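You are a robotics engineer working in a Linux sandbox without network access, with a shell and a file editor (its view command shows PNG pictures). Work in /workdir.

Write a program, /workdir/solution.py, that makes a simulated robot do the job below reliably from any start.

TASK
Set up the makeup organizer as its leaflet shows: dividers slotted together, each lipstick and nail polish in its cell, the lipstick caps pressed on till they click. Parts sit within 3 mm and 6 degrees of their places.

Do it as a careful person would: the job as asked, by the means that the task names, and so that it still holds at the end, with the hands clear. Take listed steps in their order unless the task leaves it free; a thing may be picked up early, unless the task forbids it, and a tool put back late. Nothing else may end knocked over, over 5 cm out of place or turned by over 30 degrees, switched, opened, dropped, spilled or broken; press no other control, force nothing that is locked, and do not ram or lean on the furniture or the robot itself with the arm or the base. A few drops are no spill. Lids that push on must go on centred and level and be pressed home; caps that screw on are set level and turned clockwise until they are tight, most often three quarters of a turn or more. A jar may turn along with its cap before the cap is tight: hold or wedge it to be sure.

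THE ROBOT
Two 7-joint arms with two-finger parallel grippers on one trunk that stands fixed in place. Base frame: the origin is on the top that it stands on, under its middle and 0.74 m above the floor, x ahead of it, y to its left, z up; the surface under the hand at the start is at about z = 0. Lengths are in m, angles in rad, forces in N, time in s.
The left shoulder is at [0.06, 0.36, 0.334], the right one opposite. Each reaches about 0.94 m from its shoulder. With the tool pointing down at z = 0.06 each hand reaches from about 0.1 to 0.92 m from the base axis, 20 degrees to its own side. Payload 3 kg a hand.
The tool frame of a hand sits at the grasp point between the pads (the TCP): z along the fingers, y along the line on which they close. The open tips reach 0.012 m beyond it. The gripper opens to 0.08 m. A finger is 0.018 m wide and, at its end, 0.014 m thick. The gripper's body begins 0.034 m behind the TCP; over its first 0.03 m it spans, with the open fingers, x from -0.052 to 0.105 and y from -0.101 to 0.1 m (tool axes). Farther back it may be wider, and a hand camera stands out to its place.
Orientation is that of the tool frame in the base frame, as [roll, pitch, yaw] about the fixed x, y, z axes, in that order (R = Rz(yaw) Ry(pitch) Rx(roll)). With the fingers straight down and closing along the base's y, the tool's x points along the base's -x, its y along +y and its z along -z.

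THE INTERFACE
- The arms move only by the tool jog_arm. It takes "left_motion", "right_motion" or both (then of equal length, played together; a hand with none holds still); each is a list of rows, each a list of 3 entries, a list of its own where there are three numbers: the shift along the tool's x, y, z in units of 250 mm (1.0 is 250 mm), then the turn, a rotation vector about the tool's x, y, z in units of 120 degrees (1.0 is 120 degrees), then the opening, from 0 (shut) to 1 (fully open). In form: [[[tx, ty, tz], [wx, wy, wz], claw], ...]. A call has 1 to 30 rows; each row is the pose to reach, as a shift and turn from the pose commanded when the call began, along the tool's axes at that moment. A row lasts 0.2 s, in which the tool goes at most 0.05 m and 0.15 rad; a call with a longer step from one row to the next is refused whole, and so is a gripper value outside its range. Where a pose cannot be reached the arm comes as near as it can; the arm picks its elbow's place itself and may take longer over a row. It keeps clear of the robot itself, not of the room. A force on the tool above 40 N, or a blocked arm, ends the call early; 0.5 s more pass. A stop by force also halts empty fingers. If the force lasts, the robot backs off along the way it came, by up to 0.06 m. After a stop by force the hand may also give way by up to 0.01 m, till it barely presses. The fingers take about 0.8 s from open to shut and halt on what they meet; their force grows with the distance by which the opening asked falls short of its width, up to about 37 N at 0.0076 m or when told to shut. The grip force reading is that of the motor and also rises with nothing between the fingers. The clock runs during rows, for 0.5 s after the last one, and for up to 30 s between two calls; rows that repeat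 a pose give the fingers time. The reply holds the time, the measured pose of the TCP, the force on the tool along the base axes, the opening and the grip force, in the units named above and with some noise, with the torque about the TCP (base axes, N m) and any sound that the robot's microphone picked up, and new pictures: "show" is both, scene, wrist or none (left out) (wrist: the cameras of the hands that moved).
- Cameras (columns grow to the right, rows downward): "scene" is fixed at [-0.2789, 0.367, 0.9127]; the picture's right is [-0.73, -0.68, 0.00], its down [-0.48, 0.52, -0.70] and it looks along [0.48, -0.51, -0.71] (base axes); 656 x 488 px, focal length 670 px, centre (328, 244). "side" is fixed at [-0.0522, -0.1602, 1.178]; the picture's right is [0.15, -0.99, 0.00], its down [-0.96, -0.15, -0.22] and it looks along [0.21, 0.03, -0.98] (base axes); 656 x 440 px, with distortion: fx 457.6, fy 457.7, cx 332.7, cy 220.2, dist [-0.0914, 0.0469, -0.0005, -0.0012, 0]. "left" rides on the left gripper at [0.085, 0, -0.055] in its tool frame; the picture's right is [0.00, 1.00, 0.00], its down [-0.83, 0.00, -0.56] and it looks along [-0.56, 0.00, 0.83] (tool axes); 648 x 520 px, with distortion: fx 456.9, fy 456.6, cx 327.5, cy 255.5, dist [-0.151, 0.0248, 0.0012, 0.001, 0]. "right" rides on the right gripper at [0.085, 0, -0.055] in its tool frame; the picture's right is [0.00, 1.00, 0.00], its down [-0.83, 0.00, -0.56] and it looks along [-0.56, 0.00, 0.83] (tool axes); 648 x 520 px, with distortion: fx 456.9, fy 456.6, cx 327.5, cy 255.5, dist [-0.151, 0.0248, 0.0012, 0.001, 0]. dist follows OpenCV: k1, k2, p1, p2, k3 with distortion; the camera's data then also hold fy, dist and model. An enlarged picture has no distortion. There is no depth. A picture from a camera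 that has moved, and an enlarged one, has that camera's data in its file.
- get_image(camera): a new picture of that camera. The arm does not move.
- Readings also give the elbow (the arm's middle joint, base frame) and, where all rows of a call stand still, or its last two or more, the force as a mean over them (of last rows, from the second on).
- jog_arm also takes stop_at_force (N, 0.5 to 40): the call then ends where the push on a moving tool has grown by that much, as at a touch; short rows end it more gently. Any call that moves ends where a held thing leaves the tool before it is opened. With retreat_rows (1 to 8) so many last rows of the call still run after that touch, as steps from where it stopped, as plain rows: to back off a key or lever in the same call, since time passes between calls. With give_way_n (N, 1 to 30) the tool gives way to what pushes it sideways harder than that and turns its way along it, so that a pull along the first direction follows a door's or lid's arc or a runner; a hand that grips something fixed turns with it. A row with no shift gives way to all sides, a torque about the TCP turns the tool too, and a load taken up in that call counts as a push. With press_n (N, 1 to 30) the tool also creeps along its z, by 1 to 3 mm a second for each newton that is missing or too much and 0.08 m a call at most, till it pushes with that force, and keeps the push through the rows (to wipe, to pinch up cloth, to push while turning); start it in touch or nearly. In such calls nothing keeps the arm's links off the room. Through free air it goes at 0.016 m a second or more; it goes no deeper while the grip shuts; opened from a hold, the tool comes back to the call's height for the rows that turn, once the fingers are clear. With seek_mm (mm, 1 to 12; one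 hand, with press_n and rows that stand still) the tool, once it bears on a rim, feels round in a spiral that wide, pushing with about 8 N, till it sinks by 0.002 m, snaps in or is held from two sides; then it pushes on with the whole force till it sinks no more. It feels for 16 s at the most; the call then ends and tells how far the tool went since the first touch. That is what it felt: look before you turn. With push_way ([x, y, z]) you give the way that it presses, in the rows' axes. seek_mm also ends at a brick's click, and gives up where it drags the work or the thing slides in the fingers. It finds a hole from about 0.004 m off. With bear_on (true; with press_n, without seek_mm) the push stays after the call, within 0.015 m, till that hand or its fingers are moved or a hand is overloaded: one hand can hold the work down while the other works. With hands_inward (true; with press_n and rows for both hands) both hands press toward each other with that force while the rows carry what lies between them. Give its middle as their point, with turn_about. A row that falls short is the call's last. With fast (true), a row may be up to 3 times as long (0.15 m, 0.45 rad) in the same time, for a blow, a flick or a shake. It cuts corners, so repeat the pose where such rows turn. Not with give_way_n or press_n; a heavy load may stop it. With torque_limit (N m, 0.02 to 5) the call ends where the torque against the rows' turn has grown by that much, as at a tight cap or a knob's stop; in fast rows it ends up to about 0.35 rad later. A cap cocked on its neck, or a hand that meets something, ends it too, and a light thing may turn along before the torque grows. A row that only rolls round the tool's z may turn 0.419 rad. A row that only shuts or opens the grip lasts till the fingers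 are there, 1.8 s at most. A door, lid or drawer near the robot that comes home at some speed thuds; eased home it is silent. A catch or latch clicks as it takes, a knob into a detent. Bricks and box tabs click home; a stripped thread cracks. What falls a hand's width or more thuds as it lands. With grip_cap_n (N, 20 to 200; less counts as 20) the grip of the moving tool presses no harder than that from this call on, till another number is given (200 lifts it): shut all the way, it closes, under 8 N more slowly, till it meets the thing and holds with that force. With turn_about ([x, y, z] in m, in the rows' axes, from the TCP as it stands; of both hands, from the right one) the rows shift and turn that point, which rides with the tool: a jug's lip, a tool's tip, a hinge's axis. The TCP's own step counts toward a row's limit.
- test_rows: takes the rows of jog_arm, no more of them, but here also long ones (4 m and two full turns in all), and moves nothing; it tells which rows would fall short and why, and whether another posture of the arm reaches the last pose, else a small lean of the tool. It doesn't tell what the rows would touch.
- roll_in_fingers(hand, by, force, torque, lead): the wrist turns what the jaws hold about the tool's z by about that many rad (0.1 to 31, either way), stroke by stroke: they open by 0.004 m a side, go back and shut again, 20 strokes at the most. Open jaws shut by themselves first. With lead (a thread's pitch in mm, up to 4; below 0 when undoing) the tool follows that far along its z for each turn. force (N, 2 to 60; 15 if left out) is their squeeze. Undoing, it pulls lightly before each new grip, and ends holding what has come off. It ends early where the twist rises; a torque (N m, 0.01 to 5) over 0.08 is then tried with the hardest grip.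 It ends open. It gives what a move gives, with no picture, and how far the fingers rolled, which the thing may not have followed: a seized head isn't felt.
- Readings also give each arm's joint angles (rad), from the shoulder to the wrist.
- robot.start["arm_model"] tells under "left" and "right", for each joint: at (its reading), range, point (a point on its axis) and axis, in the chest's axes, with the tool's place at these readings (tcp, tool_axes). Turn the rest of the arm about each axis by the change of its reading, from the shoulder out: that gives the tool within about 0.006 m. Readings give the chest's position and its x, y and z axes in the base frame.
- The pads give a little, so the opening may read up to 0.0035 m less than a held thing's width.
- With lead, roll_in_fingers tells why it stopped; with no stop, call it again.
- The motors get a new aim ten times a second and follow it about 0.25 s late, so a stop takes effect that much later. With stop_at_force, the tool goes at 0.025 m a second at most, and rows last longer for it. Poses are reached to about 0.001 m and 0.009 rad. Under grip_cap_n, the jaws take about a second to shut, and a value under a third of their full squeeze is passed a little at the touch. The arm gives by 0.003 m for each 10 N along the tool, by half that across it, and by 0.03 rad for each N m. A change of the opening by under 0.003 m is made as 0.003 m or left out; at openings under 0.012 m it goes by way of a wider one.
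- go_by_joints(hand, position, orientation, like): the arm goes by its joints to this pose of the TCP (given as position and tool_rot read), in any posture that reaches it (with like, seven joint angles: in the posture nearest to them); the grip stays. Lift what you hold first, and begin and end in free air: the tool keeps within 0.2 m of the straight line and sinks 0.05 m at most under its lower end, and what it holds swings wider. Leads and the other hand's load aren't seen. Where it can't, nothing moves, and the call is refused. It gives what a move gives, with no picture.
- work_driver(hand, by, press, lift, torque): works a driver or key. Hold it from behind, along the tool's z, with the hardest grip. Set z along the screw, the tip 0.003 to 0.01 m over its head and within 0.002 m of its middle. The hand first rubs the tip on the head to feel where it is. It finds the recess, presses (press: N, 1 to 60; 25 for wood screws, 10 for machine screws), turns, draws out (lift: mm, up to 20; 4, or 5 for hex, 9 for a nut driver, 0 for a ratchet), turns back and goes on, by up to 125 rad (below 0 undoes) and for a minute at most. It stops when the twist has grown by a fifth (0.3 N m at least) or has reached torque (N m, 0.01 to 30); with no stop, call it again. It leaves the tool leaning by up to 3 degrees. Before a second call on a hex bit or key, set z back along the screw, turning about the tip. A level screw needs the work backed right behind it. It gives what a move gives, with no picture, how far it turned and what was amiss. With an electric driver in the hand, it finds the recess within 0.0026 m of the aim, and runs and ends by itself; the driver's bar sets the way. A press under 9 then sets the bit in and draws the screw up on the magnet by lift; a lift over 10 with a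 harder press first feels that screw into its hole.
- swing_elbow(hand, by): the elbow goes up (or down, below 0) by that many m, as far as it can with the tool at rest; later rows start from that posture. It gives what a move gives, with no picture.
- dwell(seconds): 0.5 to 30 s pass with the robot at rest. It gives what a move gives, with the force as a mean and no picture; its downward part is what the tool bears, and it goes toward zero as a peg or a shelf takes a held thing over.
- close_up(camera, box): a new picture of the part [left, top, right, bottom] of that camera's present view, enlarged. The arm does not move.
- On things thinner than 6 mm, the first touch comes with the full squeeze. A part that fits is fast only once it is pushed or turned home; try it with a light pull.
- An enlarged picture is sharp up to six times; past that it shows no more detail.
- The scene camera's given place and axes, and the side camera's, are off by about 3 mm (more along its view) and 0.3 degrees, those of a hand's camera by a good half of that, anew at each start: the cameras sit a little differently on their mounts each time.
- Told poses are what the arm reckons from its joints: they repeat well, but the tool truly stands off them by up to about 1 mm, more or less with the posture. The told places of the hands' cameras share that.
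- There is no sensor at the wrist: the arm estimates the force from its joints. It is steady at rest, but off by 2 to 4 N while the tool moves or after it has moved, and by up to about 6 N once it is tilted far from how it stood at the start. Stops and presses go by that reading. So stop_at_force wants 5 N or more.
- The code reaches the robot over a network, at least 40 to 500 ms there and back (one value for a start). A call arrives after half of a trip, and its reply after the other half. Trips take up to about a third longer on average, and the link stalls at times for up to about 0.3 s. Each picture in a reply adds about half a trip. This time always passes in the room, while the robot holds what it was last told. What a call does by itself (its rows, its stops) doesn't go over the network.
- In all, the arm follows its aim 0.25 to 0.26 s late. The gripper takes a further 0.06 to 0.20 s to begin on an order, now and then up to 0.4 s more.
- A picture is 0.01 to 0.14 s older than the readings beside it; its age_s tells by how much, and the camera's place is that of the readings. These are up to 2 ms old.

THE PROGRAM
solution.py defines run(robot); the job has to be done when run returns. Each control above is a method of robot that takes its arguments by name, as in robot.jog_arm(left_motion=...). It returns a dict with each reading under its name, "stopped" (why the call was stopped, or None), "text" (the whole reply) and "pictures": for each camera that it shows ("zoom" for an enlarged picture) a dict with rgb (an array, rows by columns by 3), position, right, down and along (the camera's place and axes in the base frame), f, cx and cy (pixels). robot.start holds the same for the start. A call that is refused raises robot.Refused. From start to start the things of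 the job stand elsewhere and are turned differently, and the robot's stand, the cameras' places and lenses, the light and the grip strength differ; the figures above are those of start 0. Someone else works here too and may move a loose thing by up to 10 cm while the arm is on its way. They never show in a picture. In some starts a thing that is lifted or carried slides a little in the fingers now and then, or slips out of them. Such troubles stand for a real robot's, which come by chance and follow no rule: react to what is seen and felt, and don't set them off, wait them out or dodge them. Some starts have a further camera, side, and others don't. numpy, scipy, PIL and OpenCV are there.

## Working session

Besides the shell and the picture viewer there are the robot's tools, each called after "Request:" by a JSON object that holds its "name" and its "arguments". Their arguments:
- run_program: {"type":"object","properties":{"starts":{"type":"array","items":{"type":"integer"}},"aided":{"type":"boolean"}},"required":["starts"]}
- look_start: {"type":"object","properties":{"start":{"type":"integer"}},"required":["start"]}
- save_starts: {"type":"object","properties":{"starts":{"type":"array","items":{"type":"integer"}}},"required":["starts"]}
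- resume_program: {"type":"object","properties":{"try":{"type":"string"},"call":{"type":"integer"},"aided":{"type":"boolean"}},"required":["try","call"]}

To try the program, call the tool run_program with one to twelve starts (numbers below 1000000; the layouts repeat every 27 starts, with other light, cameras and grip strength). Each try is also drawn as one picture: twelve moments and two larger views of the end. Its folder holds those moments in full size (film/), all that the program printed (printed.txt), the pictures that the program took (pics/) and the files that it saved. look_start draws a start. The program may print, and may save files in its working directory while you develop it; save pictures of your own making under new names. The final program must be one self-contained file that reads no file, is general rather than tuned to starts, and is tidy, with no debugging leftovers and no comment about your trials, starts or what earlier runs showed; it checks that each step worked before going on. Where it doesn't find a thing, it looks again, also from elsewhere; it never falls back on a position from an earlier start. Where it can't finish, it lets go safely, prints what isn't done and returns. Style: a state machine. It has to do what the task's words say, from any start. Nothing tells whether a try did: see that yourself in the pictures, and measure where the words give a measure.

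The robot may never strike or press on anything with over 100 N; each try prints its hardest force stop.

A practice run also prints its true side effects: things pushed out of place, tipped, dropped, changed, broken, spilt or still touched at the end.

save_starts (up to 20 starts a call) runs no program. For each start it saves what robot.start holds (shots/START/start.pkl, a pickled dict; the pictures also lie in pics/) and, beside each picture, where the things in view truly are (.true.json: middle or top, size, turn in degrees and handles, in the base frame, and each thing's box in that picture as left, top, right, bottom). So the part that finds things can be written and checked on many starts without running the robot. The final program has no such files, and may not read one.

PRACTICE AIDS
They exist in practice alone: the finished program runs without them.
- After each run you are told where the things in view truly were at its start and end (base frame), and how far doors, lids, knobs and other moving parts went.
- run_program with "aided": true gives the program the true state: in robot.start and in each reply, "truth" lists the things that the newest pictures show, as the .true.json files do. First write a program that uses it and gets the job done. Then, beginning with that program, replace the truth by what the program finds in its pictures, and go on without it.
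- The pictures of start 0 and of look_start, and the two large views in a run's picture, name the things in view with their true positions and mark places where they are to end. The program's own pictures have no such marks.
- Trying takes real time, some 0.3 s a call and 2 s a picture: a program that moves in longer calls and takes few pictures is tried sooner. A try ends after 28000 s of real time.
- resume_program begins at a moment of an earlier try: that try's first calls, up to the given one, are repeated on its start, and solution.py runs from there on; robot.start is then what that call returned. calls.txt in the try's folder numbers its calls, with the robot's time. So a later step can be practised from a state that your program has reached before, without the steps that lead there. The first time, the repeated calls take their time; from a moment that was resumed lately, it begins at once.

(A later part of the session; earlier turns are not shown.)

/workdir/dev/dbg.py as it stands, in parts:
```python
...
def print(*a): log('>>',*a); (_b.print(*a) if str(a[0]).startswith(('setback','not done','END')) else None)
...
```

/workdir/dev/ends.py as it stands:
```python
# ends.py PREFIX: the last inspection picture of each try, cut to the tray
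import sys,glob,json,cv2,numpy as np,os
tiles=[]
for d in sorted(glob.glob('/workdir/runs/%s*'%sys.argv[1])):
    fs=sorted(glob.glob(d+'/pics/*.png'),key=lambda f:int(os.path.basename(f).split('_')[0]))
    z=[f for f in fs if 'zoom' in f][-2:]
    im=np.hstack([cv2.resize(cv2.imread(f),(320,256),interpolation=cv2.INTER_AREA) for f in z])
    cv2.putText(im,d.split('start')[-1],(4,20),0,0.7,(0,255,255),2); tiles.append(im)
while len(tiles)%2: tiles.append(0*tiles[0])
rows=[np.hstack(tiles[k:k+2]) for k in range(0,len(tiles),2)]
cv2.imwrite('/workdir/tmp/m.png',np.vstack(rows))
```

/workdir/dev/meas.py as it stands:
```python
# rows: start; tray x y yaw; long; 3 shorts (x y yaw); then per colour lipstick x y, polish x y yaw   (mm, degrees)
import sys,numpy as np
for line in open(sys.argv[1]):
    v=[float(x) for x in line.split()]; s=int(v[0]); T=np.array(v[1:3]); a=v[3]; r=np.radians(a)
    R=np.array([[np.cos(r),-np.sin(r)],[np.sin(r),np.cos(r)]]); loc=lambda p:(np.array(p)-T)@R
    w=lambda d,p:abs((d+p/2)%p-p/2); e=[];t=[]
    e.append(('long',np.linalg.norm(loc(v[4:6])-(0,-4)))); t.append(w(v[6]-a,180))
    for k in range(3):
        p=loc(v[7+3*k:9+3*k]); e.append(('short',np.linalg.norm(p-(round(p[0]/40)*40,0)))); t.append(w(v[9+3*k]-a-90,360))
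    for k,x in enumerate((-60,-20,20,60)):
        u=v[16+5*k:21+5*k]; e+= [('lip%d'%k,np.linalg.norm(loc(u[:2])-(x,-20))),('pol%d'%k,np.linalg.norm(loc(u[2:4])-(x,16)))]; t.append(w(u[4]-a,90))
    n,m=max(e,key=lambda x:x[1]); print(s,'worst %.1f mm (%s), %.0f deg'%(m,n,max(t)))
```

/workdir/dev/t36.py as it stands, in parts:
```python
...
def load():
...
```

Request:
{"name": "run_program", "arguments": {"starts": [242,243,244,245,246,247,248,249,250,251,252,253]}}

```text
start 242: the program ran to its end; ended at 1903 s after 840 calls; force stops 0; side effects: none; picture: runs/045_start242/film.png
truly, at the start (base frame, m): makeup organizer middle [0.348, -0.144, 0.017], turned -5.0 degrees; long divider middle [0.368, 0.16, 0.022], turned -99.0 degrees; short divider middle [0.329, 0.166, 0.022], turned -99.0 degrees; short divider middle [0.289, 0.173, 0.022], turned -99.0 degrees; short divider middle [0.25, 0.179, 0.022], turned -99.0 degrees; red lipstick middle [0.456, -0.431, 0.033], turned -133.0 degrees; red nail polish middle [0.294, -0.048, 0.036], turned -128.0 degrees; pink lipstick middle [0.292, -0.331, 0.033], turned 53.0 degrees; pink nail polish middle [0.412, -0.245, 0.036], turned 47.0 degrees; orange lipstick middle [0.374, -0.309, 0.033], turned -77.0 degrees; orange nail polish middle [0.443, -0.02, 0.036], turned -90.0 degrees; purple lipstick middle [0.072, -0.092, 0.033], turned 177.0 degrees; purple nail polish middle [0.329, -0.235, 0.036], turned -119.0 degrees; lipstick cap middle [0.151, -0.257, 0.012], turned -44.0 degrees; lipstick cap middle [0.228, -0.4, 0.012], turned -126.0 degrees; lipstick cap middle [0.584, -0.256, 0.012], turned -140.0 degrees
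truly, at the end (base frame, m): makeup organizer middle [0.348, -0.144, 0.017], turned -5.0 degrees; long divider middle [0.348, -0.148, 0.024], turned 175.0 degrees; short divider middle [0.388, -0.147, 0.024], turned 85.0 degrees; short divider middle [0.308, -0.141, 0.024], turned 85.0 degrees; short divider middle [0.348, -0.144, 0.024], turned 85.0 degrees; red lipstick middle [0.287, -0.159, 0.043], turned -108.0 degrees; red nail polish middle [0.289, -0.123, 0.046], turned -94.0 degrees; pink lipstick middle [0.327, -0.162, 0.043], turned 18.0 degrees; pink nail polish middle [0.33, -0.127, 0.046], turned -4.0 degrees; orange lipstick middle [0.367, -0.166, 0.043], turned 158.0 degrees; orange nail polish middle [0.369, -0.13, 0.046], turned -94.0 degrees; purple lipstick middle [0.407, -0.169, 0.043], turned 172.0 degrees; purple nail polish middle [0.409, -0.133, 0.046], turned 177.0 degrees; lipstick cap middle [0.407, -0.169, 0.063], turned 51.0 degrees; lipstick cap middle [0.367, -0.166, 0.063], turned 70.0 degrees; lipstick cap middle [0.287, -0.159, 0.063], turned 40.0 degrees

start 243: the simulator could not run this start; take another

start 244: the program ran to its end; ended at 1842 s after 839 calls; force stops 0; side effects: none; picture: runs/045_start244/film.png
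truly, at the start (base frame, m): makeup organizer middle [0.232, -0.134, 0.017], turned -9.0 degrees; long divider middle [0.4, 0.158, 0.022], turned -127.0 degrees; short divider middle [0.368, 0.182, 0.022], turned -127.0 degrees; short divider middle [0.336, 0.206, 0.022], turned -127.0 degrees; short divider middle [0.303, 0.23, 0.022], turned -127.0 degrees; red lipstick middle [0.552, -0.437, 0.033], turned -24.0 degrees; red nail polish middle [0.388, -0.28, 0.036], turned -120.0 degrees; pink lipstick middle [0.177, 0.076, 0.033], turned -46.0 degrees; pink nail polish middle [0.257, -0.015, 0.036], turned -42.0 degrees; orange lipstick middle [0.303, -0.236, 0.033], turned -138.0 degrees; orange nail polish middle [0.438, -0.074, 0.036], turned -99.0 degrees; purple lipstick middle [0.404, -0.015, 0.033], turned -27.0 degrees; purple nail polish middle [0.42, -0.444, 0.036], turned 166.0 degrees; lipstick cap middle [0.21, -0.33, 0.012], turned 80.0 degrees; lipstick cap middle [0.302, -0.418, 0.012], turned 13.0 degrees; lipstick cap middle [0.072, -0.117, 0.012], turned 18.0 degrees
truly, at the end (base frame, m): makeup organizer middle [0.231, -0.134, 0.017], turned -9.0 degrees; long divider middle [0.23, -0.138, 0.024], turned 171.0 degrees; short divider middle [0.231, -0.134, 0.024], turned 81.0 degrees; short divider middle [0.271, -0.14, 0.024], turned 81.0 degrees; short divider middle [0.192, -0.128, 0.024], turned 81.0 degrees; red lipstick middle [0.169, -0.144, 0.043], turned 105.0 degrees; red nail polish middle [0.175, -0.108, 0.046], turned -99.0 degrees; pink lipstick middle [0.209, -0.15, 0.043], turned -25.0 degrees; pink nail polish middle [0.214, -0.115, 0.046], turned -8.0 degrees; orange lipstick middle [0.249, -0.157, 0.043], turned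 81.0 degrees; orange nail polish middle [0.253, -0.12, 0.046], turned -97.0 degrees; purple lipstick middle [0.288, -0.163, 0.043], turned 115.0 degrees; purple nail polish middle [0.293, -0.127, 0.046], turned -99.0 degrees; lipstick cap middle [0.209, -0.15, 0.063], turned 53.0 degrees; lipstick cap middle [0.249, -0.157, 0.063], turned 29.0 degrees; lipstick cap middle [0.288, -0.163, 0.063], turned 20.0 degrees
setback: the long divider slipped out of the fingers

start 245: the program ran to its end; ended at 1618 s after 883 calls; force stops 0; side effects: none; picture: runs/045_start245/film.png
truly, at the start (base frame, m): makeup organizer middle [0.299, -0.044, 0.017], turned 81.0 degrees; long divider middle [0.416, 0.136, 0.022], turned -118.0 degrees; short divider middle [0.38, 0.155, 0.022], turned -118.0 degrees; short divider middle [0.345, 0.173, 0.022], turned -118.0 degrees; short divider middle [0.309, 0.192, 0.022], turned -118.0 degrees; red lipstick middle [0.377, -0.434, 0.033], turned -173.0 degrees; red nail polish middle [0.287, -0.362, 0.036], turned 64.0 degrees; pink lipstick middle [0.152, -0.227, 0.033], turned -91.0 degrees; pink nail polish middle [0.461, -0.145, 0.036], turned -63.0 degrees; orange lipstick middle [0.382, -0.584, 0.033], turned 165.0 degrees; orange nail polish middle [0.627, -0.397, 0.036], turned -27.0 degrees; purple lipstick middle [0.141, -0.465, 0.033], turned -19.0 degrees; purple nail polish middle [0.237, -0.191, 0.036], turned -138.0 degrees; lipstick cap middle [0.266, -0.424, 0.012], turned -74.0 degrees; lipstick cap middle [0.273, -0.571, 0.012], turned 143.0 degrees; lipstick cap middle [0.421, -0.283, 0.012], turned -141.0 degrees
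truly, at the end (base frame, m): makeup organizer middle [0.299, -0.045, 0.017], turned 81.0 degrees; long divider middle [0.302, -0.045, 0.024], turned -99.0 degrees; short divider middle [0.293, -0.084, 0.024], turned 171.0 degrees; short divider middle [0.305, -0.005, 0.024], turned 171.0 degrees; short divider middle [0.299, -0.045, 0.024], turned 172.0 degrees; red lipstick middle [0.309, -0.107, 0.043], turned -151.0 degrees; red nail polish middle [0.275, -0.102, 0.046], turned -9.0 degrees; pink lipstick middle [0.316, -0.067, 0.043], turned 156.0 degrees; pink nail polish middle [0.28, -0.062, 0.046], turned -9.0 degrees; orange lipstick middle [0.322, -0.028, 0.043], turned -146.0 degrees; orange nail polish middle [0.287, -0.022, 0.046], turned 81.0 degrees; purple lipstick middle [0.327, 0.01, 0.043], turned 105.0 degrees; purple nail polish middle [0.292, 0.017, 0.046], turned -99.0 degrees; lipstick cap middle [0.309, -0.107, 0.063], turned 36.0 degrees; lipstick cap middle [0.327, 0.01, 0.063], turned 56.0 degrees; lipstick cap middle [0.316, -0.067, 0.063], turned 52.0 degrees

start 246: the program ran to its end; ended at 1677 s after 926 calls; force stops 1, the hardest at 40 N; side effects: none; picture: runs/045_start246/film.png
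truly, at the start (base frame, m): makeup organizer middle [0.288, -0.088, 0.017], turned -63.0 degrees; long divider middle [0.428, 0.22, 0.022], turned -118.0 degrees; short divider middle [0.393, 0.239, 0.022], turned -118.0 degrees; short divider middle [0.357, 0.258, 0.022], turned -118.0 degrees; short divider middle [0.322, 0.277, 0.022], turned -118.0 degrees; red lipstick middle [0.487, 0.043, 0.033], turned -20.0 degrees; red nail polish middle [0.309, -0.281, 0.036], turned -169.0 degrees; pink lipstick middle [0.139, 0.001, 0.033], turned -70.0 degrees; pink nail polish middle [0.267, -0.356, 0.036], turned 97.0 degrees; orange lipstick middle [0.42, -0.102, 0.033], turned 140.0 degrees; orange nail polish middle [0.253, -0.421, 0.036], turned 1.0 degrees; purple lipstick middle [0.243, -0.281, 0.033], turned 135.0 degrees; purple nail polish middle [0.413, -0.011, 0.036], turned 169.0 degrees; lipstick cap middle [0.148, 0.073, 0.012], turned 156.0 degrees; lipstick cap middle [0.142, -0.177, 0.012], turned 16.0 degrees; lipstick cap middle [0.078, -0.228, 0.012], turned 139.0 degrees
truly, at the end (base frame, m): makeup organizer middle [0.287, -0.087, 0.017], turned -63.0 degrees; long divider middle [0.283, -0.089, 0.024], turned -63.0 degrees; short divider middle [0.268, -0.052, 0.024], turned 27.0 degrees; short divider middle [0.287, -0.087, 0.024], turned 27.0 degrees; short divider middle [0.305, -0.123, 0.024], turned 27.0 degrees; red lipstick middle [0.242, -0.043, 0.043], turned 172.0 degrees; red nail polish middle [0.275, -0.026, 0.046], turned 117.0 degrees; pink lipstick middle [0.26, -0.079, 0.043], turned -57.0 degrees; pink nail polish middle [0.292, -0.062, 0.046], turned 117.0 degrees; orange lipstick middle [0.28, -0.115, 0.043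], turned -73.0 degrees; orange nail polish middle [0.31, -0.098, 0.046], turned 27.0 degrees; purple lipstick middle [0.298, -0.15, 0.043], turned 27.0 degrees; purple nail polish middle [0.329, -0.133, 0.046], turned 118.0 degrees; lipstick cap middle [0.28, -0.115, 0.063], turned -32.0 degrees; lipstick cap middle [0.26, -0.079, 0.063], turned -32.0 degrees; lipstick cap middle [0.298, -0.15, 0.063], turned -86.0 degrees
setback: the short divider did not go in
setback: the short divider did not go in
setback: the short divider did not go in
setback: the short divider did not go in
setback: the lipstick cap is not where it was

start 247: the program ran to its end; ended at 1500 s after 844 calls; force stops 0; side effects: none; picture: runs/045_start247/film.png
truly, at the start (base frame, m): makeup organizer middle [0.385, -0.09, 0.017], turned 40.0 degrees; long divider middle [0.362, 0.104, 0.022], turned -115.0 degrees; short divider middle [0.326, 0.121, 0.022], turned -115.0 degrees; short divider middle [0.29, 0.138, 0.022], turned -115.0 degrees; short divider middle [0.253, 0.155, 0.022], turned -115.0 degrees; red lipstick middle [0.398, -0.319, 0.033], turned -154.0 degrees; red nail polish middle [0.496, -0.369, 0.036], turned -161.0 degrees; pink lipstick middle [0.146, 0.026, 0.033], turned 172.0 degrees; pink nail polish middle [0.193, -0.165, 0.036], turned -112.0 degrees; orange lipstick middle [0.296, -0.243, 0.033], turned -162.0 degrees; orange nail polish middle [0.312, -0.331, 0.036], turned -47.0 degrees; purple lipstick middle [0.513, -0.527, 0.033], turned 45.0 degrees; purple nail polish middle [0.377, -0.223, 0.036], turned 164.0 degrees; lipstick cap middle [0.24, -0.475, 0.012], turned -10.0 degrees; lipstick cap middle [0.244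, -0.047, 0.012], turned -14.0 degrees; lipstick cap middle [0.459, -0.496, 0.012], turned 103.0 degrees
truly, at the end (base frame, m): makeup organizer middle [0.384, -0.09, 0.017], turned 40.0 degrees; long divider middle [0.387, -0.093, 0.024], turned -140.0 degrees; short divider middle [0.415, -0.064, 0.024], turned 130.0 degrees; short divider middle [0.354, -0.116, 0.024], turned 130.0 degrees; short divider middle [0.385, -0.09, 0.024], turned 130.0 degrees; red lipstick middle [0.352, -0.143, 0.043], turned 96.0 degrees; red nail polish middle [0.33, -0.117, 0.046], turned -53.0 degrees; pink lipstick middle [0.382, -0.118, 0.043], turned 122.0 degrees; pink nail polish middle [0.359, -0.091, 0.046], turned -139.0 degrees; orange lipstick middle [0.412, -0.093, 0.043], turned -32.0 degrees; orange nail polish middle [0.389, -0.065, 0.046], turned -141.0 degrees; purple lipstick middle [0.443, -0.067, 0.043], turned 70.0 degrees; purple nail polish middle [0.421, -0.04, 0.046], turned 39.0 degrees; lipstick cap middle [0.382, -0.118, 0.063], turned 70.0 degrees; lipstick cap middle [0.443, -0.067, 0.063], turned -122.0 degrees; lipstick cap middle [0.412, -0.093, 0.063], turned -121.0 degrees
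setback: the lipstick cap did not go in

start 248: the program ran to its end; ended at 1612 s after 911 calls; force stops 0; side effects: none; picture: runs/045_start248/film.png
truly, at the start (base frame, m): makeup organizer middle [0.322, -0.127, 0.017], turned -85.0 degrees; long divider middle [0.376, 0.137, 0.022], turned -109.0 degrees; short divider middle [0.339, 0.15, 0.022], turned -109.0 degrees; short divider middle [0.301, 0.163, 0.022], turned -109.0 degrees; short divider middle [0.263, 0.176, 0.022], turned -109.0 degrees; red lipstick middle [0.197, -0.313, 0.033], turned -64.0 degrees; red nail polish middle [0.365, -0.416, 0.036], turned 146.0 degrees; pink lipstick middle [0.343, -0.264, 0.033], turned 93.0 degrees; pink nail polish middle [0.281, -0.37, 0.036], turned 97.0 degrees; orange lipstick middle [0.292, -0.279, 0.033], turned 97.0 degrees; orange nail polish middle [0.316, -0.474, 0.036], turned -19.0 degrees; purple lipstick middle [0.126, -0.073, 0.033], turned -126.0 degrees; purple nail polish middle [0.423, -0.483, 0.036], turned 58.0 degrees; lipstick cap middle [0.42, 0.015, 0.012], turned 54.0 degrees; lipstick cap middle [0.195, -0.15, 0.012], turned 89.0 degrees; lipstick cap middle [0.413, -0.238, 0.012], turned 127.0 degrees
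truly, at the end (base frame, m): makeup organizer middle [0.322, -0.127, 0.017], turned -85.0 degrees; long divider middle [0.318, -0.127, 0.024], turned 95.0 degrees; short divider middle [0.325, -0.167, 0.024], turned 5.0 degrees; short divider middle [0.319, -0.087, 0.024], turned 5.0 degrees; short divider middle [0.322, -0.127, 0.024], turned 5.0 degrees; red lipstick middle [0.298, -0.07, 0.043], turned -165.0 degrees; red nail polish middle [0.333, -0.065, 0.046], turned -175.0 degrees; pink lipstick middle [0.301, -0.11, 0.043], turned -43.0 degrees; pink nail polish middle [0.336, -0.107, 0.046], turned 5.0 degrees; orange lipstick middle [0.304, -0.149, 0.043], turned 27.0 degrees; orange nail polish middle [0.34, -0.146, 0.046], turned 6.0 degrees; purple lipstick middle [0.308, -0.189, 0.043], turned -153.0 degrees; purple nail polish middle [0.343, -0.186, 0.046], turned 94.0 degrees; lipstick cap middle [0.301, -0.11, 0.063], turned -41.0 degrees; lipstick cap middle [0.308, -0.189, 0.063], turned -30.0 degrees; lipstick cap middle [0.298, -0.07, 0.063], turned 61.0 degrees
setback: the short divider did not go in
setback: the short divider did not go in

start 249: the program ran to its end; ended at 1494 s after 853 calls; force stops 0; side effects: none; picture: runs/045_start249/film.png
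truly, at the start (base frame, m): makeup organizer middle [0.364, -0.065, 0.017], turned -83.0 degrees; long divider middle [0.456, 0.097, 0.022], turned -91.0 degrees; short divider middle [0.416, 0.098, 0.022], turned -91.0 degrees; short divider middle [0.376, 0.098, 0.022], turned -91.0 degrees; short divider middle [0.336, 0.099, 0.022], turned -91.0 degrees; red lipstick middle [0.148, -0.481, 0.033], turned 47.0 degrees; red nail polish middle [0.327, -0.273, 0.036], turned -64.0 degrees; pink lipstick middle [0.261, 0.043, 0.033], turned 77.0 degrees; pink nail polish middle [0.41, -0.442, 0.036], turned -79.0 degrees; orange lipstick middle [0.394, -0.514, 0.033], turned -35.0 degrees; orange nail polish middle [0.2, -0.121, 0.036], turned 27.0 degrees; purple lipstick middle [0.33, -0.195, 0.033], turned -40.0 degrees; purple nail polish middle [0.271, -0.503, 0.036], turned -78.0 degrees; lipstick cap middle [0.203, -0.465, 0.012], turned -68.0 degrees; lipstick cap middle [0.403, -0.375, 0.012], turned 150.0 degrees; lipstick cap middle [0.252, -0.298, 0.012], turned 147.0 degrees
truly, at the end (base frame, m): makeup organizer middle [0.364, -0.064, 0.017], turned -83.0 degrees; long divider middle [0.36, -0.064, 0.024], turned -83.0 degrees; short divider middle [0.364, -0.064, 0.024], turned 7.0 degrees; short divider middle [0.36, -0.024, 0.024], turned 7.0 degrees; short divider middle [0.369, -0.103, 0.024], turned 7.0 degrees; red lipstick middle [0.337, -0.006, 0.043], turned 158.0 degrees; red nail polish middle [0.372, -0.002, 0.046], turned 7.0 degrees; pink lipstick middle [0.342, -0.046, 0.043], turned 128.0 degrees; pink nail polish middle [0.377, -0.042, 0.046], turned 6.0 degrees; orange lipstick middle [0.346, -0.087, 0.043], turned 61.0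 degrees; orange nail polish middle [0.382, -0.081, 0.046], turned 97.0 degrees; purple lipstick middle [0.352, -0.126, 0.043], turned 69.0 degrees; purple nail polish middle [0.386, -0.121, 0.046], turned -83.0 degrees; lipstick cap middle [0.352, -0.126, 0.063], turned -50.0 degrees; lipstick cap middle [0.337, -0.006, 0.063], turned 51.0 degrees; lipstick cap middle [0.342, -0.046, 0.063], turned 48.0 degrees
setback: things near the orange nail polish have moved

start 250: the program ran to its end; ended at 1666 s after 807 calls; force stops 0; side effects: none; picture: runs/045_start250/film.png
truly, at the start (base frame, m): makeup organizer middle [0.317, -0.011, 0.017], turned 178.0 degrees; long divider middle [0.388, 0.14, 0.022], turned -113.0 degrees; short divider middle [0.352, 0.156, 0.022], turned -113.0 degrees; short divider middle [0.315, 0.171, 0.022], turned -113.0 degrees; short divider middle [0.278, 0.187, 0.022], turned -113.0 degrees; red lipstick middle [0.398, -0.319, 0.033], turned 140.0 degrees; red nail polish middle [0.386, -0.444, 0.036], turned -109.0 degrees; pink lipstick middle [0.233, -0.167, 0.033], turned 152.0 degrees; pink nail polish middle [0.238, -0.48, 0.036], turned -5.0 degrees; orange lipstick middle [0.178, -0.202, 0.033], turned -28.0 degrees; orange nail polish middle [0.357, -0.105, 0.036], turned -75.0 degrees; purple lipstick middle [0.294, -0.339, 0.033], turned -125.0 degrees; purple nail polish middle [0.365, -0.232, 0.036], turned 38.0 degrees; lipstick cap middle [0.311, 0.069, 0.012], turned 161.0 degrees; lipstick cap middle [0.336, -0.531, 0.012], turned -63.0 degrees; lipstick cap middle [0.266, -0.106, 0.012], turned 132.0 degrees
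truly, at the end (base frame, m): makeup organizer middle [0.317, -0.011, 0.017], turned 178.0 degrees; long divider middle [0.317, -0.007, 0.024], turned 178.0 degrees; short divider middle [0.357, -0.013, 0.024], turned -92.0 degrees; short divider middle [0.317, -0.011, 0.024], turned -92.0 degrees; short divider middle [0.277, -0.009, 0.024], turned -92.0 degrees; red lipstick middle [0.377, 0.007, 0.043], turned 165.0 degrees; red nail polish middle [0.376, -0.03, 0.046], turned -2.0 degrees; pink lipstick middle [0.337, 0.008, 0.043], turned -106.0 degrees; pink nail polish middle [0.335, -0.027, 0.046], turned -92.0 degrees; orange lipstick middle [0.298, 0.01, 0.043], turned -105.0 degrees; orange nail polish middle [0.297, -0.026, 0.046], turned 178.0 degrees; purple lipstick middle [0.258, 0.011, 0.043], turned 143.0 degrees; purple nail polish middle [0.257, -0.024, 0.046], turned -2.0 degrees; lipstick cap middle [0.258, 0.011, 0.063], turned 18.0 degrees; lipstick cap middle [0.337, 0.008, 0.063], turned 32.0 degrees; lipstick cap middle [0.298, 0.01, 0.063], turned -47.0 degrees

start 251: the program ran to its end; ended at 1954 s after 1038 calls; force stops 0; side effects: none; picture: runs/045_start251/film.png
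truly, at the start (base frame, m): makeup organizer middle [0.283, 0.03, 0.017], turned -86.0 degrees; long divider middle [0.419, 0.204, 0.022], turned -82.0 degrees; short divider middle [0.379, 0.199, 0.022], turned -82.0 degrees; short divider middle [0.34, 0.193, 0.022], turned -82.0 degrees; short divider middle [0.3, 0.188, 0.022], turned -82.0 degrees; red lipstick middle [0.269, -0.342, 0.033], turned -158.0 degrees; red nail polish middle [0.458, 0.054, 0.036], turned -58.0 degrees; pink lipstick middle [0.459, -0.055, 0.033], turned 87.0 degrees; pink nail polish middle [0.257, -0.16, 0.036], turned -97.0 degrees; orange lipstick middle [0.21, -0.325, 0.033], turned -20.0 degrees; orange nail polish middle [0.387, -0.241, 0.036], turned -76.0 degrees; purple lipstick middle [0.392, 0.071, 0.033], turned 91.0 degrees; purple nail polish middle [0.355, -0.332, 0.036], turned -39.0 degrees; lipstick cap middle [0.209, -0.105, 0.012], turned 94.0 degrees; lipstick cap middle [0.386, -0.004, 0.012], turned -147.0 degrees; lipstick cap middle [0.361, -0.43, 0.012], turned 114.0 degrees
truly, at the end (base frame, m): makeup organizer middle [0.283, 0.03, 0.017], turned -86.0 degrees; long divider middle [0.279, 0.03, 0.024], turned -86.0 degrees; short divider middle [0.285, -0.01, 0.024], turned 4.0 degrees; short divider middle [0.28, 0.07, 0.024], turned 4.0 degrees; short divider middle [0.283, 0.03, 0.024], turned 4.0 degrees; red lipstick middle [0.258, 0.088, 0.043], turned 115.0 degrees; red nail polish middle [0.294, 0.091, 0.046], turned -88.0 degrees; pink lipstick middle [0.261, 0.049, 0.043], turned -29.0 degrees; pink nail polish middle [0.297, 0.051, 0.046], turned -85.0 degrees; orange lipstick middle [0.263, 0.008, 0.043], turned -85.0 degrees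; orange nail polish middle [0.299, 0.011, 0.046], turned 4.0 degrees; purple lipstick middle [0.266, -0.031, 0.043], turned 169.0 degrees; purple nail polish middle [0.303, -0.029, 0.046], turned -86.0 degrees; lipstick cap middle [0.261, 0.049, 0.063], turned -35.0 degrees; lipstick cap middle [0.258, 0.088, 0.063], turned 66.0 degrees; lipstick cap middle [0.263, 0.008, 0.063], turned -88.0 degrees
setback: the long divider did not go in
setback: the long divider did not go in
setback: the lipstick cap slipped out of the fingers

start 252: the program ran to its end; ended at 1438 s after 835 calls; force stops 0; side effects: none; picture: runs/045_start252/film.png
truly, at the start (base frame, m): makeup organizer middle [0.288, -0.089, 0.017], turned 48.0 degrees; long divider middle [0.38, 0.177, 0.022], turned -60.0 degrees; short divider middle [0.345, 0.157, 0.022], turned -60.0 degrees; short divider middle [0.31, 0.138, 0.022], turned -60.0 degrees; short divider middle [0.276, 0.118, 0.022], turned -60.0 degrees; red lipstick middle [0.529, -0.388, 0.033], turned -83.0 degrees; red nail polish middle [0.45, -0.039, 0.036], turned -5.0 degrees; pink lipstick middle [0.46, -0.12, 0.033], turned 175.0 degrees; pink nail polish middle [0.352, -0.317, 0.036], turned -147.0 degrees; orange lipstick middle [0.328, -0.573, 0.033], turned -131.0 degrees; orange nail polish middle [0.353, -0.427, 0.036], turned 9.0 degrees; purple lipstick middle [0.247, -0.38, 0.033], turned 143.0 degrees; purple nail polish middle [0.144, -0.138, 0.036], turned 114.0 degrees; lipstick cap middle [0.233, -0.545, 0.012], turned -163.0 degrees; lipstick cap middle [0.294, -0.432, 0.012], turned 173.0 degrees; lipstick cap middle [0.226, -0.302, 0.012], turned -168.0 degrees
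truly, at the end (base frame, m): makeup organizer middle [0.287, -0.089, 0.017], turned 48.0 degrees; long divider middle [0.29, -0.092, 0.024], turned -132.0 degrees; short divider middle [0.287, -0.089, 0.024], turned 138.0 degrees; short divider middle [0.261, -0.12, 0.024], turned 138.0 degrees; short divider middle [0.315, -0.06, 0.024], turned 138.0 degrees; red lipstick middle [0.262, -0.148, 0.043], turned 55.0 degrees; red nail polish middle [0.235, -0.123, 0.046], turned 48.0 degrees; pink lipstick middle [0.289, -0.117, 0.043], turned 89.0 degrees; pink nail polish middle [0.262, -0.093, 0.046], turned -42.0 degrees; orange lipstick middle [0.316, -0.088, 0.043], turned 7.0 degrees; orange nail polish middle [0.289, -0.064, 0.046], turned 138.0 degrees; purple lipstick middle [0.343, -0.059, 0.043], turned 176.0 degrees; purple nail polish middle [0.316, -0.034, 0.046], turned 138.0 degrees; lipstick cap middle [0.289, -0.117, 0.063], turned 3.0 degrees; lipstick cap middle [0.343, -0.059, 0.063], turned -1.0 degrees; lipstick cap middle [0.316, -0.088, 0.063], turned 64.0 degrees

start 253: the program ran to its end; ended at 1763 s after 787 calls; force stops 0; side effects: none; picture: runs/045_start253/film.png
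truly, at the start (base frame, m): makeup organizer middle [0.337, 0.002, 0.017], turned -89.0 degrees; long divider middle [0.499, 0.233, 0.022], turned -113.0 degrees; short divider middle [0.462, 0.248, 0.022], turned -113.0 degrees; short divider middle [0.425, 0.264, 0.022], turned -113.0 degrees; short divider middle [0.389, 0.279, 0.022], turned -113.0 degrees; red lipstick middle [0.219, -0.333, 0.033], turned 70.0 degrees; red nail polish middle [0.271, 0.161, 0.036], turned -38.0 degrees; pink lipstick middle [0.385, -0.194, 0.033], turned -153.0 degrees; pink nail polish middle [0.277, -0.163, 0.036], turned 3.0 degrees; orange lipstick middle [0.179, -0.09, 0.033], turned 157.0 degrees; orange nail polish middle [0.208, 0.058, 0.036], turned -131.0 degrees; purple lipstick middle [0.403, -0.261, 0.033], turned -9.0 degrees; purple nail polish middle [0.292, -0.263, 0.036], turned -21.0 degrees; lipstick cap middle [0.23, -0.034, 0.012], turned 17.0 degrees; lipstick cap middle [0.428, -0.102, 0.012], turned 28.0 degrees; lipstick cap middle [0.161, -0.147, 0.012], turned 153.0 degrees
truly, at the end (base frame, m): makeup organizer middle [0.337, 0.001, 0.017], turned -89.0 degrees; long divider middle [0.334, 0.001, 0.024], turned -89.0 degrees; short divider middle [0.337, 0.041, 0.024], turned 1.0 degrees; short divider middle [0.337, 0.002, 0.024], turned 1.0 degrees; short divider middle [0.338, -0.038, 0.024], turned 1.0 degrees; red lipstick middle [0.317, 0.06, 0.043], turned 11.0 degrees; red nail polish middle [0.35, 0.062, 0.046], turned -89.0 degrees; pink lipstick middle [0.316, 0.021, 0.043], turned 148.0 degrees; pink nail polish middle [0.353, 0.022, 0.046], turned -88.0 degrees; orange lipstick middle [0.318, -0.019, 0.043], turned 112.0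 degrees; orange nail polish middle [0.353, -0.019, 0.046], turned -179.0 degrees; purple lipstick middle [0.319, -0.059, 0.043], turned 22.0 degrees; purple nail polish middle [0.354, -0.058, 0.046], turned 91.0 degrees; lipstick cap middle [0.319, -0.059, 0.063], turned -53.0 degrees; lipstick cap middle [0.318, -0.019, 0.063], turned -42.0 degrees; lipstick cap middle [0.316, 0.021, 0.063], turned -63.0 degrees
```

```bash
cd /workdir/dev; cat > /workdir/tmp/r045.txt <<'E'
242 348 -144 -5 348 -148 175 388 -147 85 308 -141 85 348 -144 85 287 -159 289 -123 -94 327 -162 330 -127 -4 367 -166 369 -130 -94 407 -169 409 -133 177
244 231 -134 -9 230 -138 171 231 -134 81 271 -140 81 192 -128 81 169 -144 175 -108 -99 209 -150 214 -115 -8 249 -157 253 -120 -97 288 -163 293 -127 -99
245 299 -45 81 302 -45 -99 293 -84 171 305 -5 171 299 -45 172 309 -107 275 -102 -9 316 -67 280 -62 -9 322 -28 287 -22 81 327 10 292 17 -99
246 287 -87 -63 283 -89 -63 268 -52 27 287 -87 27 305 -123 27 242 -43 275 -26 117 260 -79 292 -62 117 280 -115 310 -98 27 298 -150 329 -133 118
247 384 -90 40 387 -93 -140 415 -64 130 354 -116 130 385 -90 130 352 -143 330 -117 -53 382 -118 359 -91 -139 412 -93 389 -65 -141 443 -67 421 -40 39
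248 322 -127 -85 318 -127 95 325 -167 5 319 -87 5 322 -127 5 298 -70 333 -65 -175 301 -110 336 -107 5 304 -149 340 -146 6 308 -189 343 -186 94
249 364 -64 -83 360 -64 -83 364 -64 7 360 -24 7 369 -103 7 337 -6 372 -2 7 342 -46 377 -42 6 346 -87 382 -81 97 352 -126 386 -121 -83
250 317 -11 178 317 -7 178 357 -13 -92 317 -11 -92 277 -9 -92 377 7 376 -30 -2 337 8 335 -27 -92 298 10 297 -26 178 258 11 257 -24 -2
251 283 30 -86 279 30 -86 285 -10 4 280 70 4 283 30 4 258 88 294 91 -88 261 49 297 51 -85 263 8 299 11 4 266 -31 303 -29 -86
252 287 -89 48 290 -92 -132 287 -89 138 261 -120 138 315 -60 138 262 -148 235 -123 48 289 -117 262 -93 -42 316 -88 289 -64 138 343 -59 316 -34 138
253 337 1 -89 334 1 -89 337 41 1 337 2 1 338 -38 1 317 60 350 62 -89 316 21 353 22 -88 318 -19 353 -19 -179 319 -59 354 -58 91
E
python3 meas.py /workdir/tmp/r045.txt; ls -d /workdir/runs/045*; python3 ends.py 045
```

```text
242 worst 1.0 mm (lip3), 2 deg
244 worst 1.4 mm (lip2), 2 deg
245 worst 1.6 mm (lip3), 1 deg
246 worst 2.1 mm (lip2), 1 deg
247 worst 2.4 mm (pol0), 3 deg
248 worst 1.5 mm (lip0), 1 deg
249 worst 1.3 mm (pol3), 1 deg
250 worst 1.6 mm (pol1), 0 deg
251 worst 1.6 mm (lip2), 2 deg
252 worst 1.6 mm (lip3), 0 deg
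253 worst 2.1 mm (pol0), 1 deg
/workdir/runs/045_start242
/workdir/runs/045_start243
/workdir/runs/045_start244
/workdir/runs/045_start245
/workdir/runs/045_start246
/workdir/runs/045_start247
/workdir/runs/045_start248
/workdir/runs/045_start249
/workdir/runs/045_start250
/workdir/runs/045_start251
/workdir/runs/045_start252
/workdir/runs/045_start253
```

View /workdir/tmp/m.png

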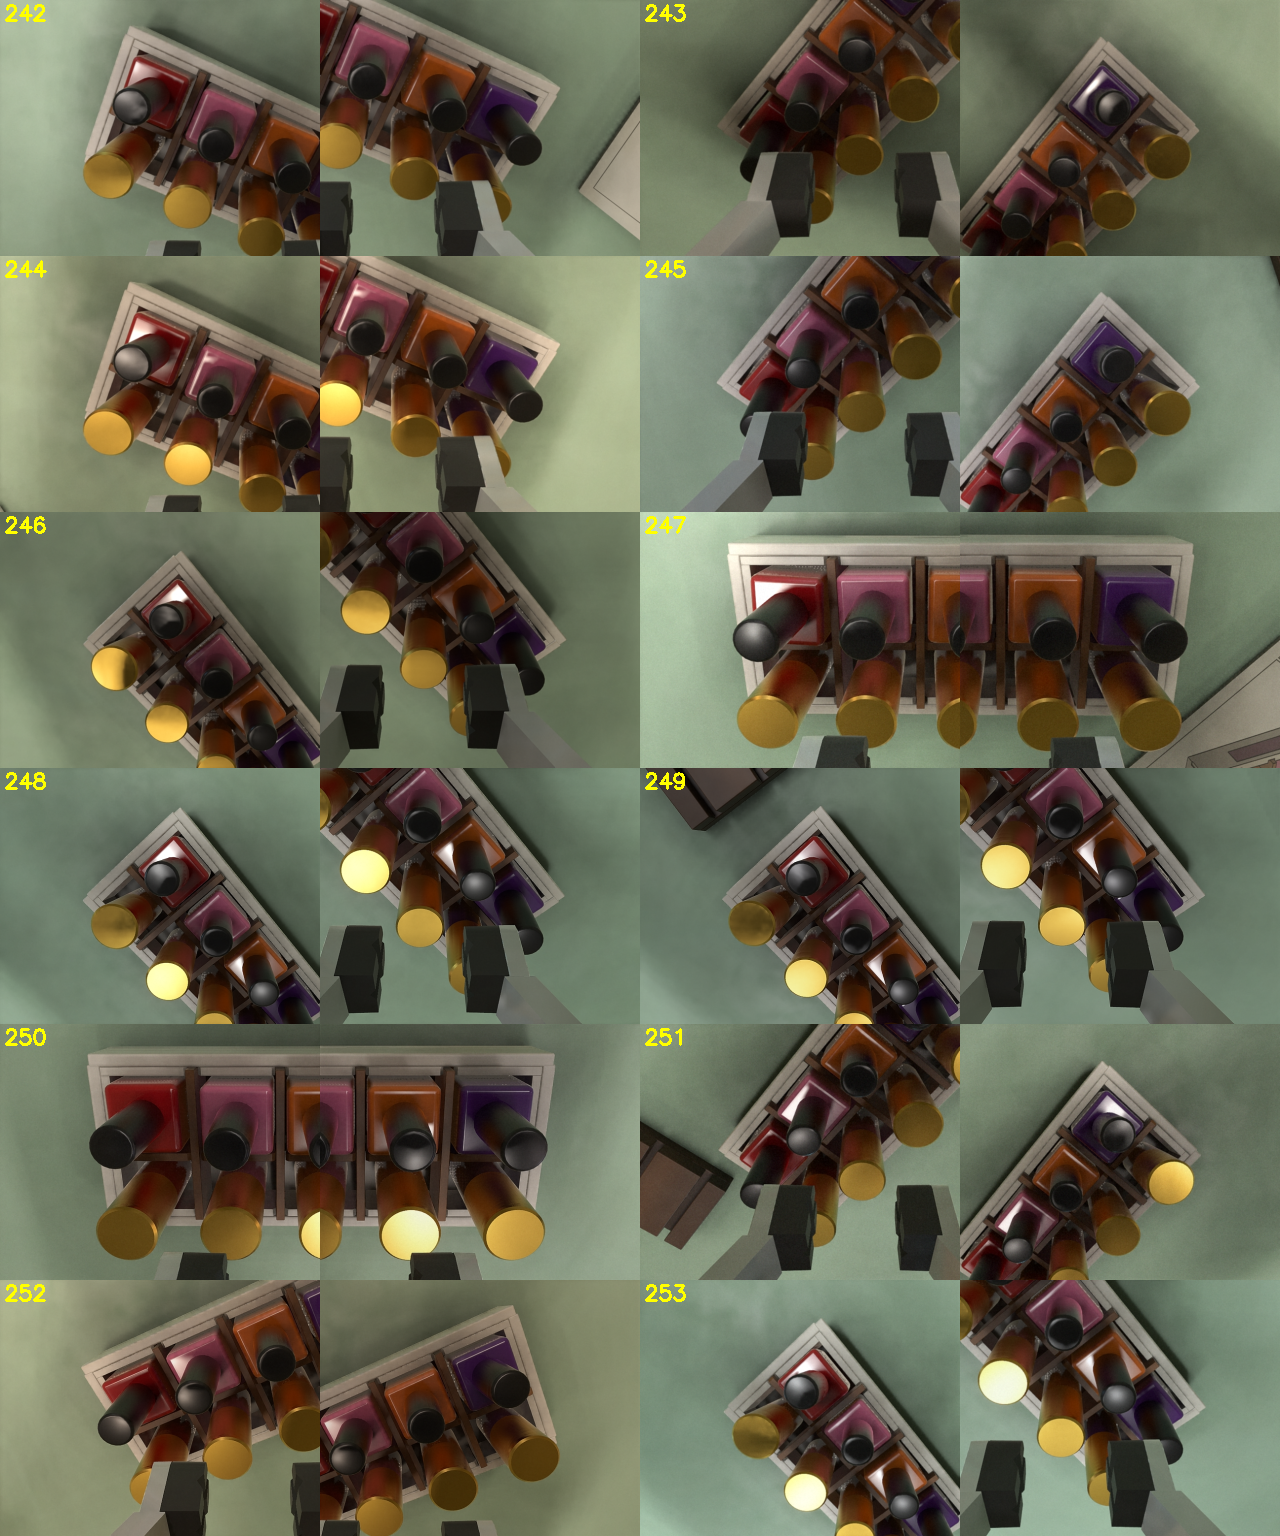

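```bash
cd /workdir/runs; ls 045_start243 045_start243/* | head -30; ls 045_start243/pics | wc -l; tail -5 045_start243/calls.txt; cat 045_start243/printed.txt; echo ---; grep -v "s \(jog_arm\|get_image\|close_up\|go_by_joints\)$" 045_start246/calls.txt | cut -c1-160 | grep -iv "changed by as much" | head
```

```text
045_start243/printed.txt
045_start243/solution.py

045_start243:
pics
printed.txt
solution.py

045_start243/pics:
000_left.json
000_left.png
000_right.json
000_right.png
000_scene.json
000_scene.png
000_side.json
000_side.png
007_left.json
007_left.png
009_left.json
009_left.png
013_left.json
013_left.png
022_right.json
022_right.png
026_right.json
026_right.png
029_right.json
029_right.png
038_right.json
970
setback: the short divider did not go in
setback: the short divider did not go in
setback: the lipstick cap slipped out of the fingers
setback: things near the purple nail polish have moved
setback: the pink nail polish has been taken too often
setback: the pink nail polish has been taken too often
setback: the pink nail polish has been taken too often
setback: the pink nail polish has been taken too often
setback: the pink nail polish has been taken too often
setback: the pink nail polish has been taken too often
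setback: the pink nail polish has been taken too often
setback: the pink nail polish has been taken too often
setback: the pink nail polish has been taken too often
setback: the pink nail polish has been taken too often
setback: the pink nail polish has been taken too often
setback: the pink nail polish has been taken too often
setback: the pink nail polish has been taken too often
---tail: cannot open '045_start243/calls.txt' for reading: No such file or directory
```

```bash
cd /workdir/runs/045_start243/pics; python3 - <<'E'
import glob,json,os,numpy as np
fs=sorted(glob.glob('*.json'),key=lambda f:int(f.split('_')[0]))
print(len(fs),json.load(open(fs[-1])))
for f in fs[-215:]:
    d=json.load(open(f))
    if 'zoom' in f: continue
    p=np.array(d['position']); a=np.array(d['along']); h=p+a*(0.04-p[2])/a[2]
    print(f[:-5],(h[:2]*1e3).round().astype(int),int(p[2]*1e3),end=' | ')
E
```

```text
485 {'position': [0.165, -0.2511, 0.2247], 'right': [-0.5894, 0.8078, -0.0018], 'down': [0.7667, 0.5601, 0.3137], 'along': [0.2544, 0.1836, -0.9495], 'f': 594.0, 'cx': 210.2, 'cy': 358.9, 'age_s': 0.103}
880_left [347 -69] 194 | 884_left [353 -40] 150 | 891_left [347 -69] 193 | 895_left [ 220 -245] 204 | 900_left [ 247 -221] 151 | 908_left [ 223 -244] 200 | 917_right [ 235 -329] 148 | 921_right [ 309 -433] 98 | 928_right [ 237 -328] 149 | 936_right [ 238 -410] 158 | 941_right [ 215 -287] 107 | 949_right [ 237 -412] 159 | 959_left [ 263 -451] 164 | 964_left [ 178 -327] 164 | 968_left [ 260 -342] 114 | 975_left [ 181 -324] 163 | 983_left [ 186 -341] 176 | 987_left [ 166 -260] 125 | 995_left [ 177 -351] 177 | 1001_left [ 214 -201] 225 | 1005_left [ 213 -214] 223 | 1010_left [ 221 -245] 203 | 1014_left [ 244 -226] 159 | 1022_left [ 221 -245] 204 | 1026_left [337 -36] 194 | 1033_left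 [337 -37] 192 | 1037_left [ 215 -205] 224 | 1042_left [ 215 -215] 225 | 1047_left [366 -64] 194 | 1051_left [343 -43] 150 | 1058_left [365 -64] 193 | 1062_left [ 220 -246] 203 | 1066_left [ 246 -223] 152 | 1075_left [ 220 -245] 203 | 1078_left [ 216 -204] 224 | 1083_left [ 214 -215] 224 | 1091_left [ 215 -248] 214 | 1095_left [ 240 -228] 163 | 1102_left [ 214 -249] 214 | 1106_left [370 -69] 205 | 1113_left [369 -68] 204 | 1118_left [ 215 -205] 224 | 1123_left [ 214 -215] 224 | 1128_left [364 -62] 193 | 1132_left [343 -42] 149 | 1139_left [364 -63] 194 | 1143_left [ 221 -245] 203 | 1147_left [ 246 -222] 152 | 1155_left [ 222 -244] 201 | 1158_left [ 215 -205] 224 | 1163_left [ 215 -216] 225 | 1169_left [ 220 -246] 204 | 1173_left [ 243 -226] 159 | 1180_left [ 220 -246] 203 | 1184_left [365 -64] 194 | 1191_left [364 -64] 192 | 1195_left [ 215 -205] 225 | 1200_left [ 215 -215] 225 | 1205_left [365 -63] 193 | 1209_left [344 -43] 149 | 1216_left [364 -63] 193 | 1220_left [ 221 -244] 204 | 1224_left [ 247 -221] 152 | 1233_left [ 222 -243] 201 | 1236_left [ 215 -205] 225 | 1241_left [ 214 -215] 224 | 1246_left [ 257 -248] 203 | 1250_left [ 237 -225] 159 | 1257_left [ 256 -248] 203 | 1261_left [364 -35] 194 | 1268_left [364 -35] 193 | 1272_left [ 215 -205] 224 | 1277_left [ 214 -215] 224 | 1283_left [365 -64] 193 | 1287_left [343 -42] 149 | 1294_left [364 -64] 194 | 1298_left [ 220 -245] 203 | 1302_left [ 246 -223] 152 | 1310_left [ 220 -245] 203 | 1313_left [ 216 -205] 224 | 1318_left [ 214 -215] 225 | 1324_left [ 190 -273] 195 | 1328_left [ 228 -238] 146 | 1335_left [ 189 -272] 196 | 1339_left [320   2] 185 | 1347_left [322  -1] 183 | 1351_left [ 216 -204] 224 | 1356_left [ 214 -216] 224 | 1361_left [365 -73] 204 | 1365_left [347 -45] 154 | 1372_left [364 -74] 204 | 1376_left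 [ 215 -250] 214 | 1380_left [ 240 -227] 163 | 1388_left [ 215 -249] 212 | 1391_left [ 215 -205] 224 | 1396_left [ 214 -215] 224 | 
```

```bash
cd /workdir/runs/045_start243/pics; ls | grep png | awk -F_ '$1>=998 && $1<=1090' | sort -n | tr '\n' ' '; python3 - <<'E'
import cv2,numpy as np,glob
z=lambda n:cv2.imread(glob.glob('%d_*.png'%n)[0])
ns=[1002,1006,1079,1084]
ims=[z(n) for n in ns]
for i,n in zip(ims,ns): cv2.putText(i,str(n),(4,24),0,0.8,(0,255,255),2)
ims=[cv2.resize(i,(648,520)) for i in ims]
cv2.imwrite('/workdir/tmp/m.png',np.vstack([np.hstack(ims[:2]),np.hstack(ims[2:])]))
E
```

```text
1001_left.png 1002_zoom.png 1003_zoom.png 1005_left.png 1006_zoom.png 1007_zoom.png 1010_left.png 1011_zoom.png 1014_left.png 1015_zoom.png 1022_left.png 1023_zoom.png 1026_left.png 1027_zoom.png 1033_left.png 1034_zoom.png 1037_left.png 1038_zoom.png 1039_zoom.png 1042_left.png 1043_zoom.png 1044_zoom.png 1047_left.png 1048_zoom.png 1051_left.png 1052_zoom.png 1058_left.png 1059_zoom.png 1062_left.png 1063_zoom.png 1066_left.png 1067_zoom.png 1075_left.png 1076_zoom.png 1078_left.png 1079_zoom.png 1080_zoom.png 1083_left.png 1084_zoom.png 1085_zoom.png 
```

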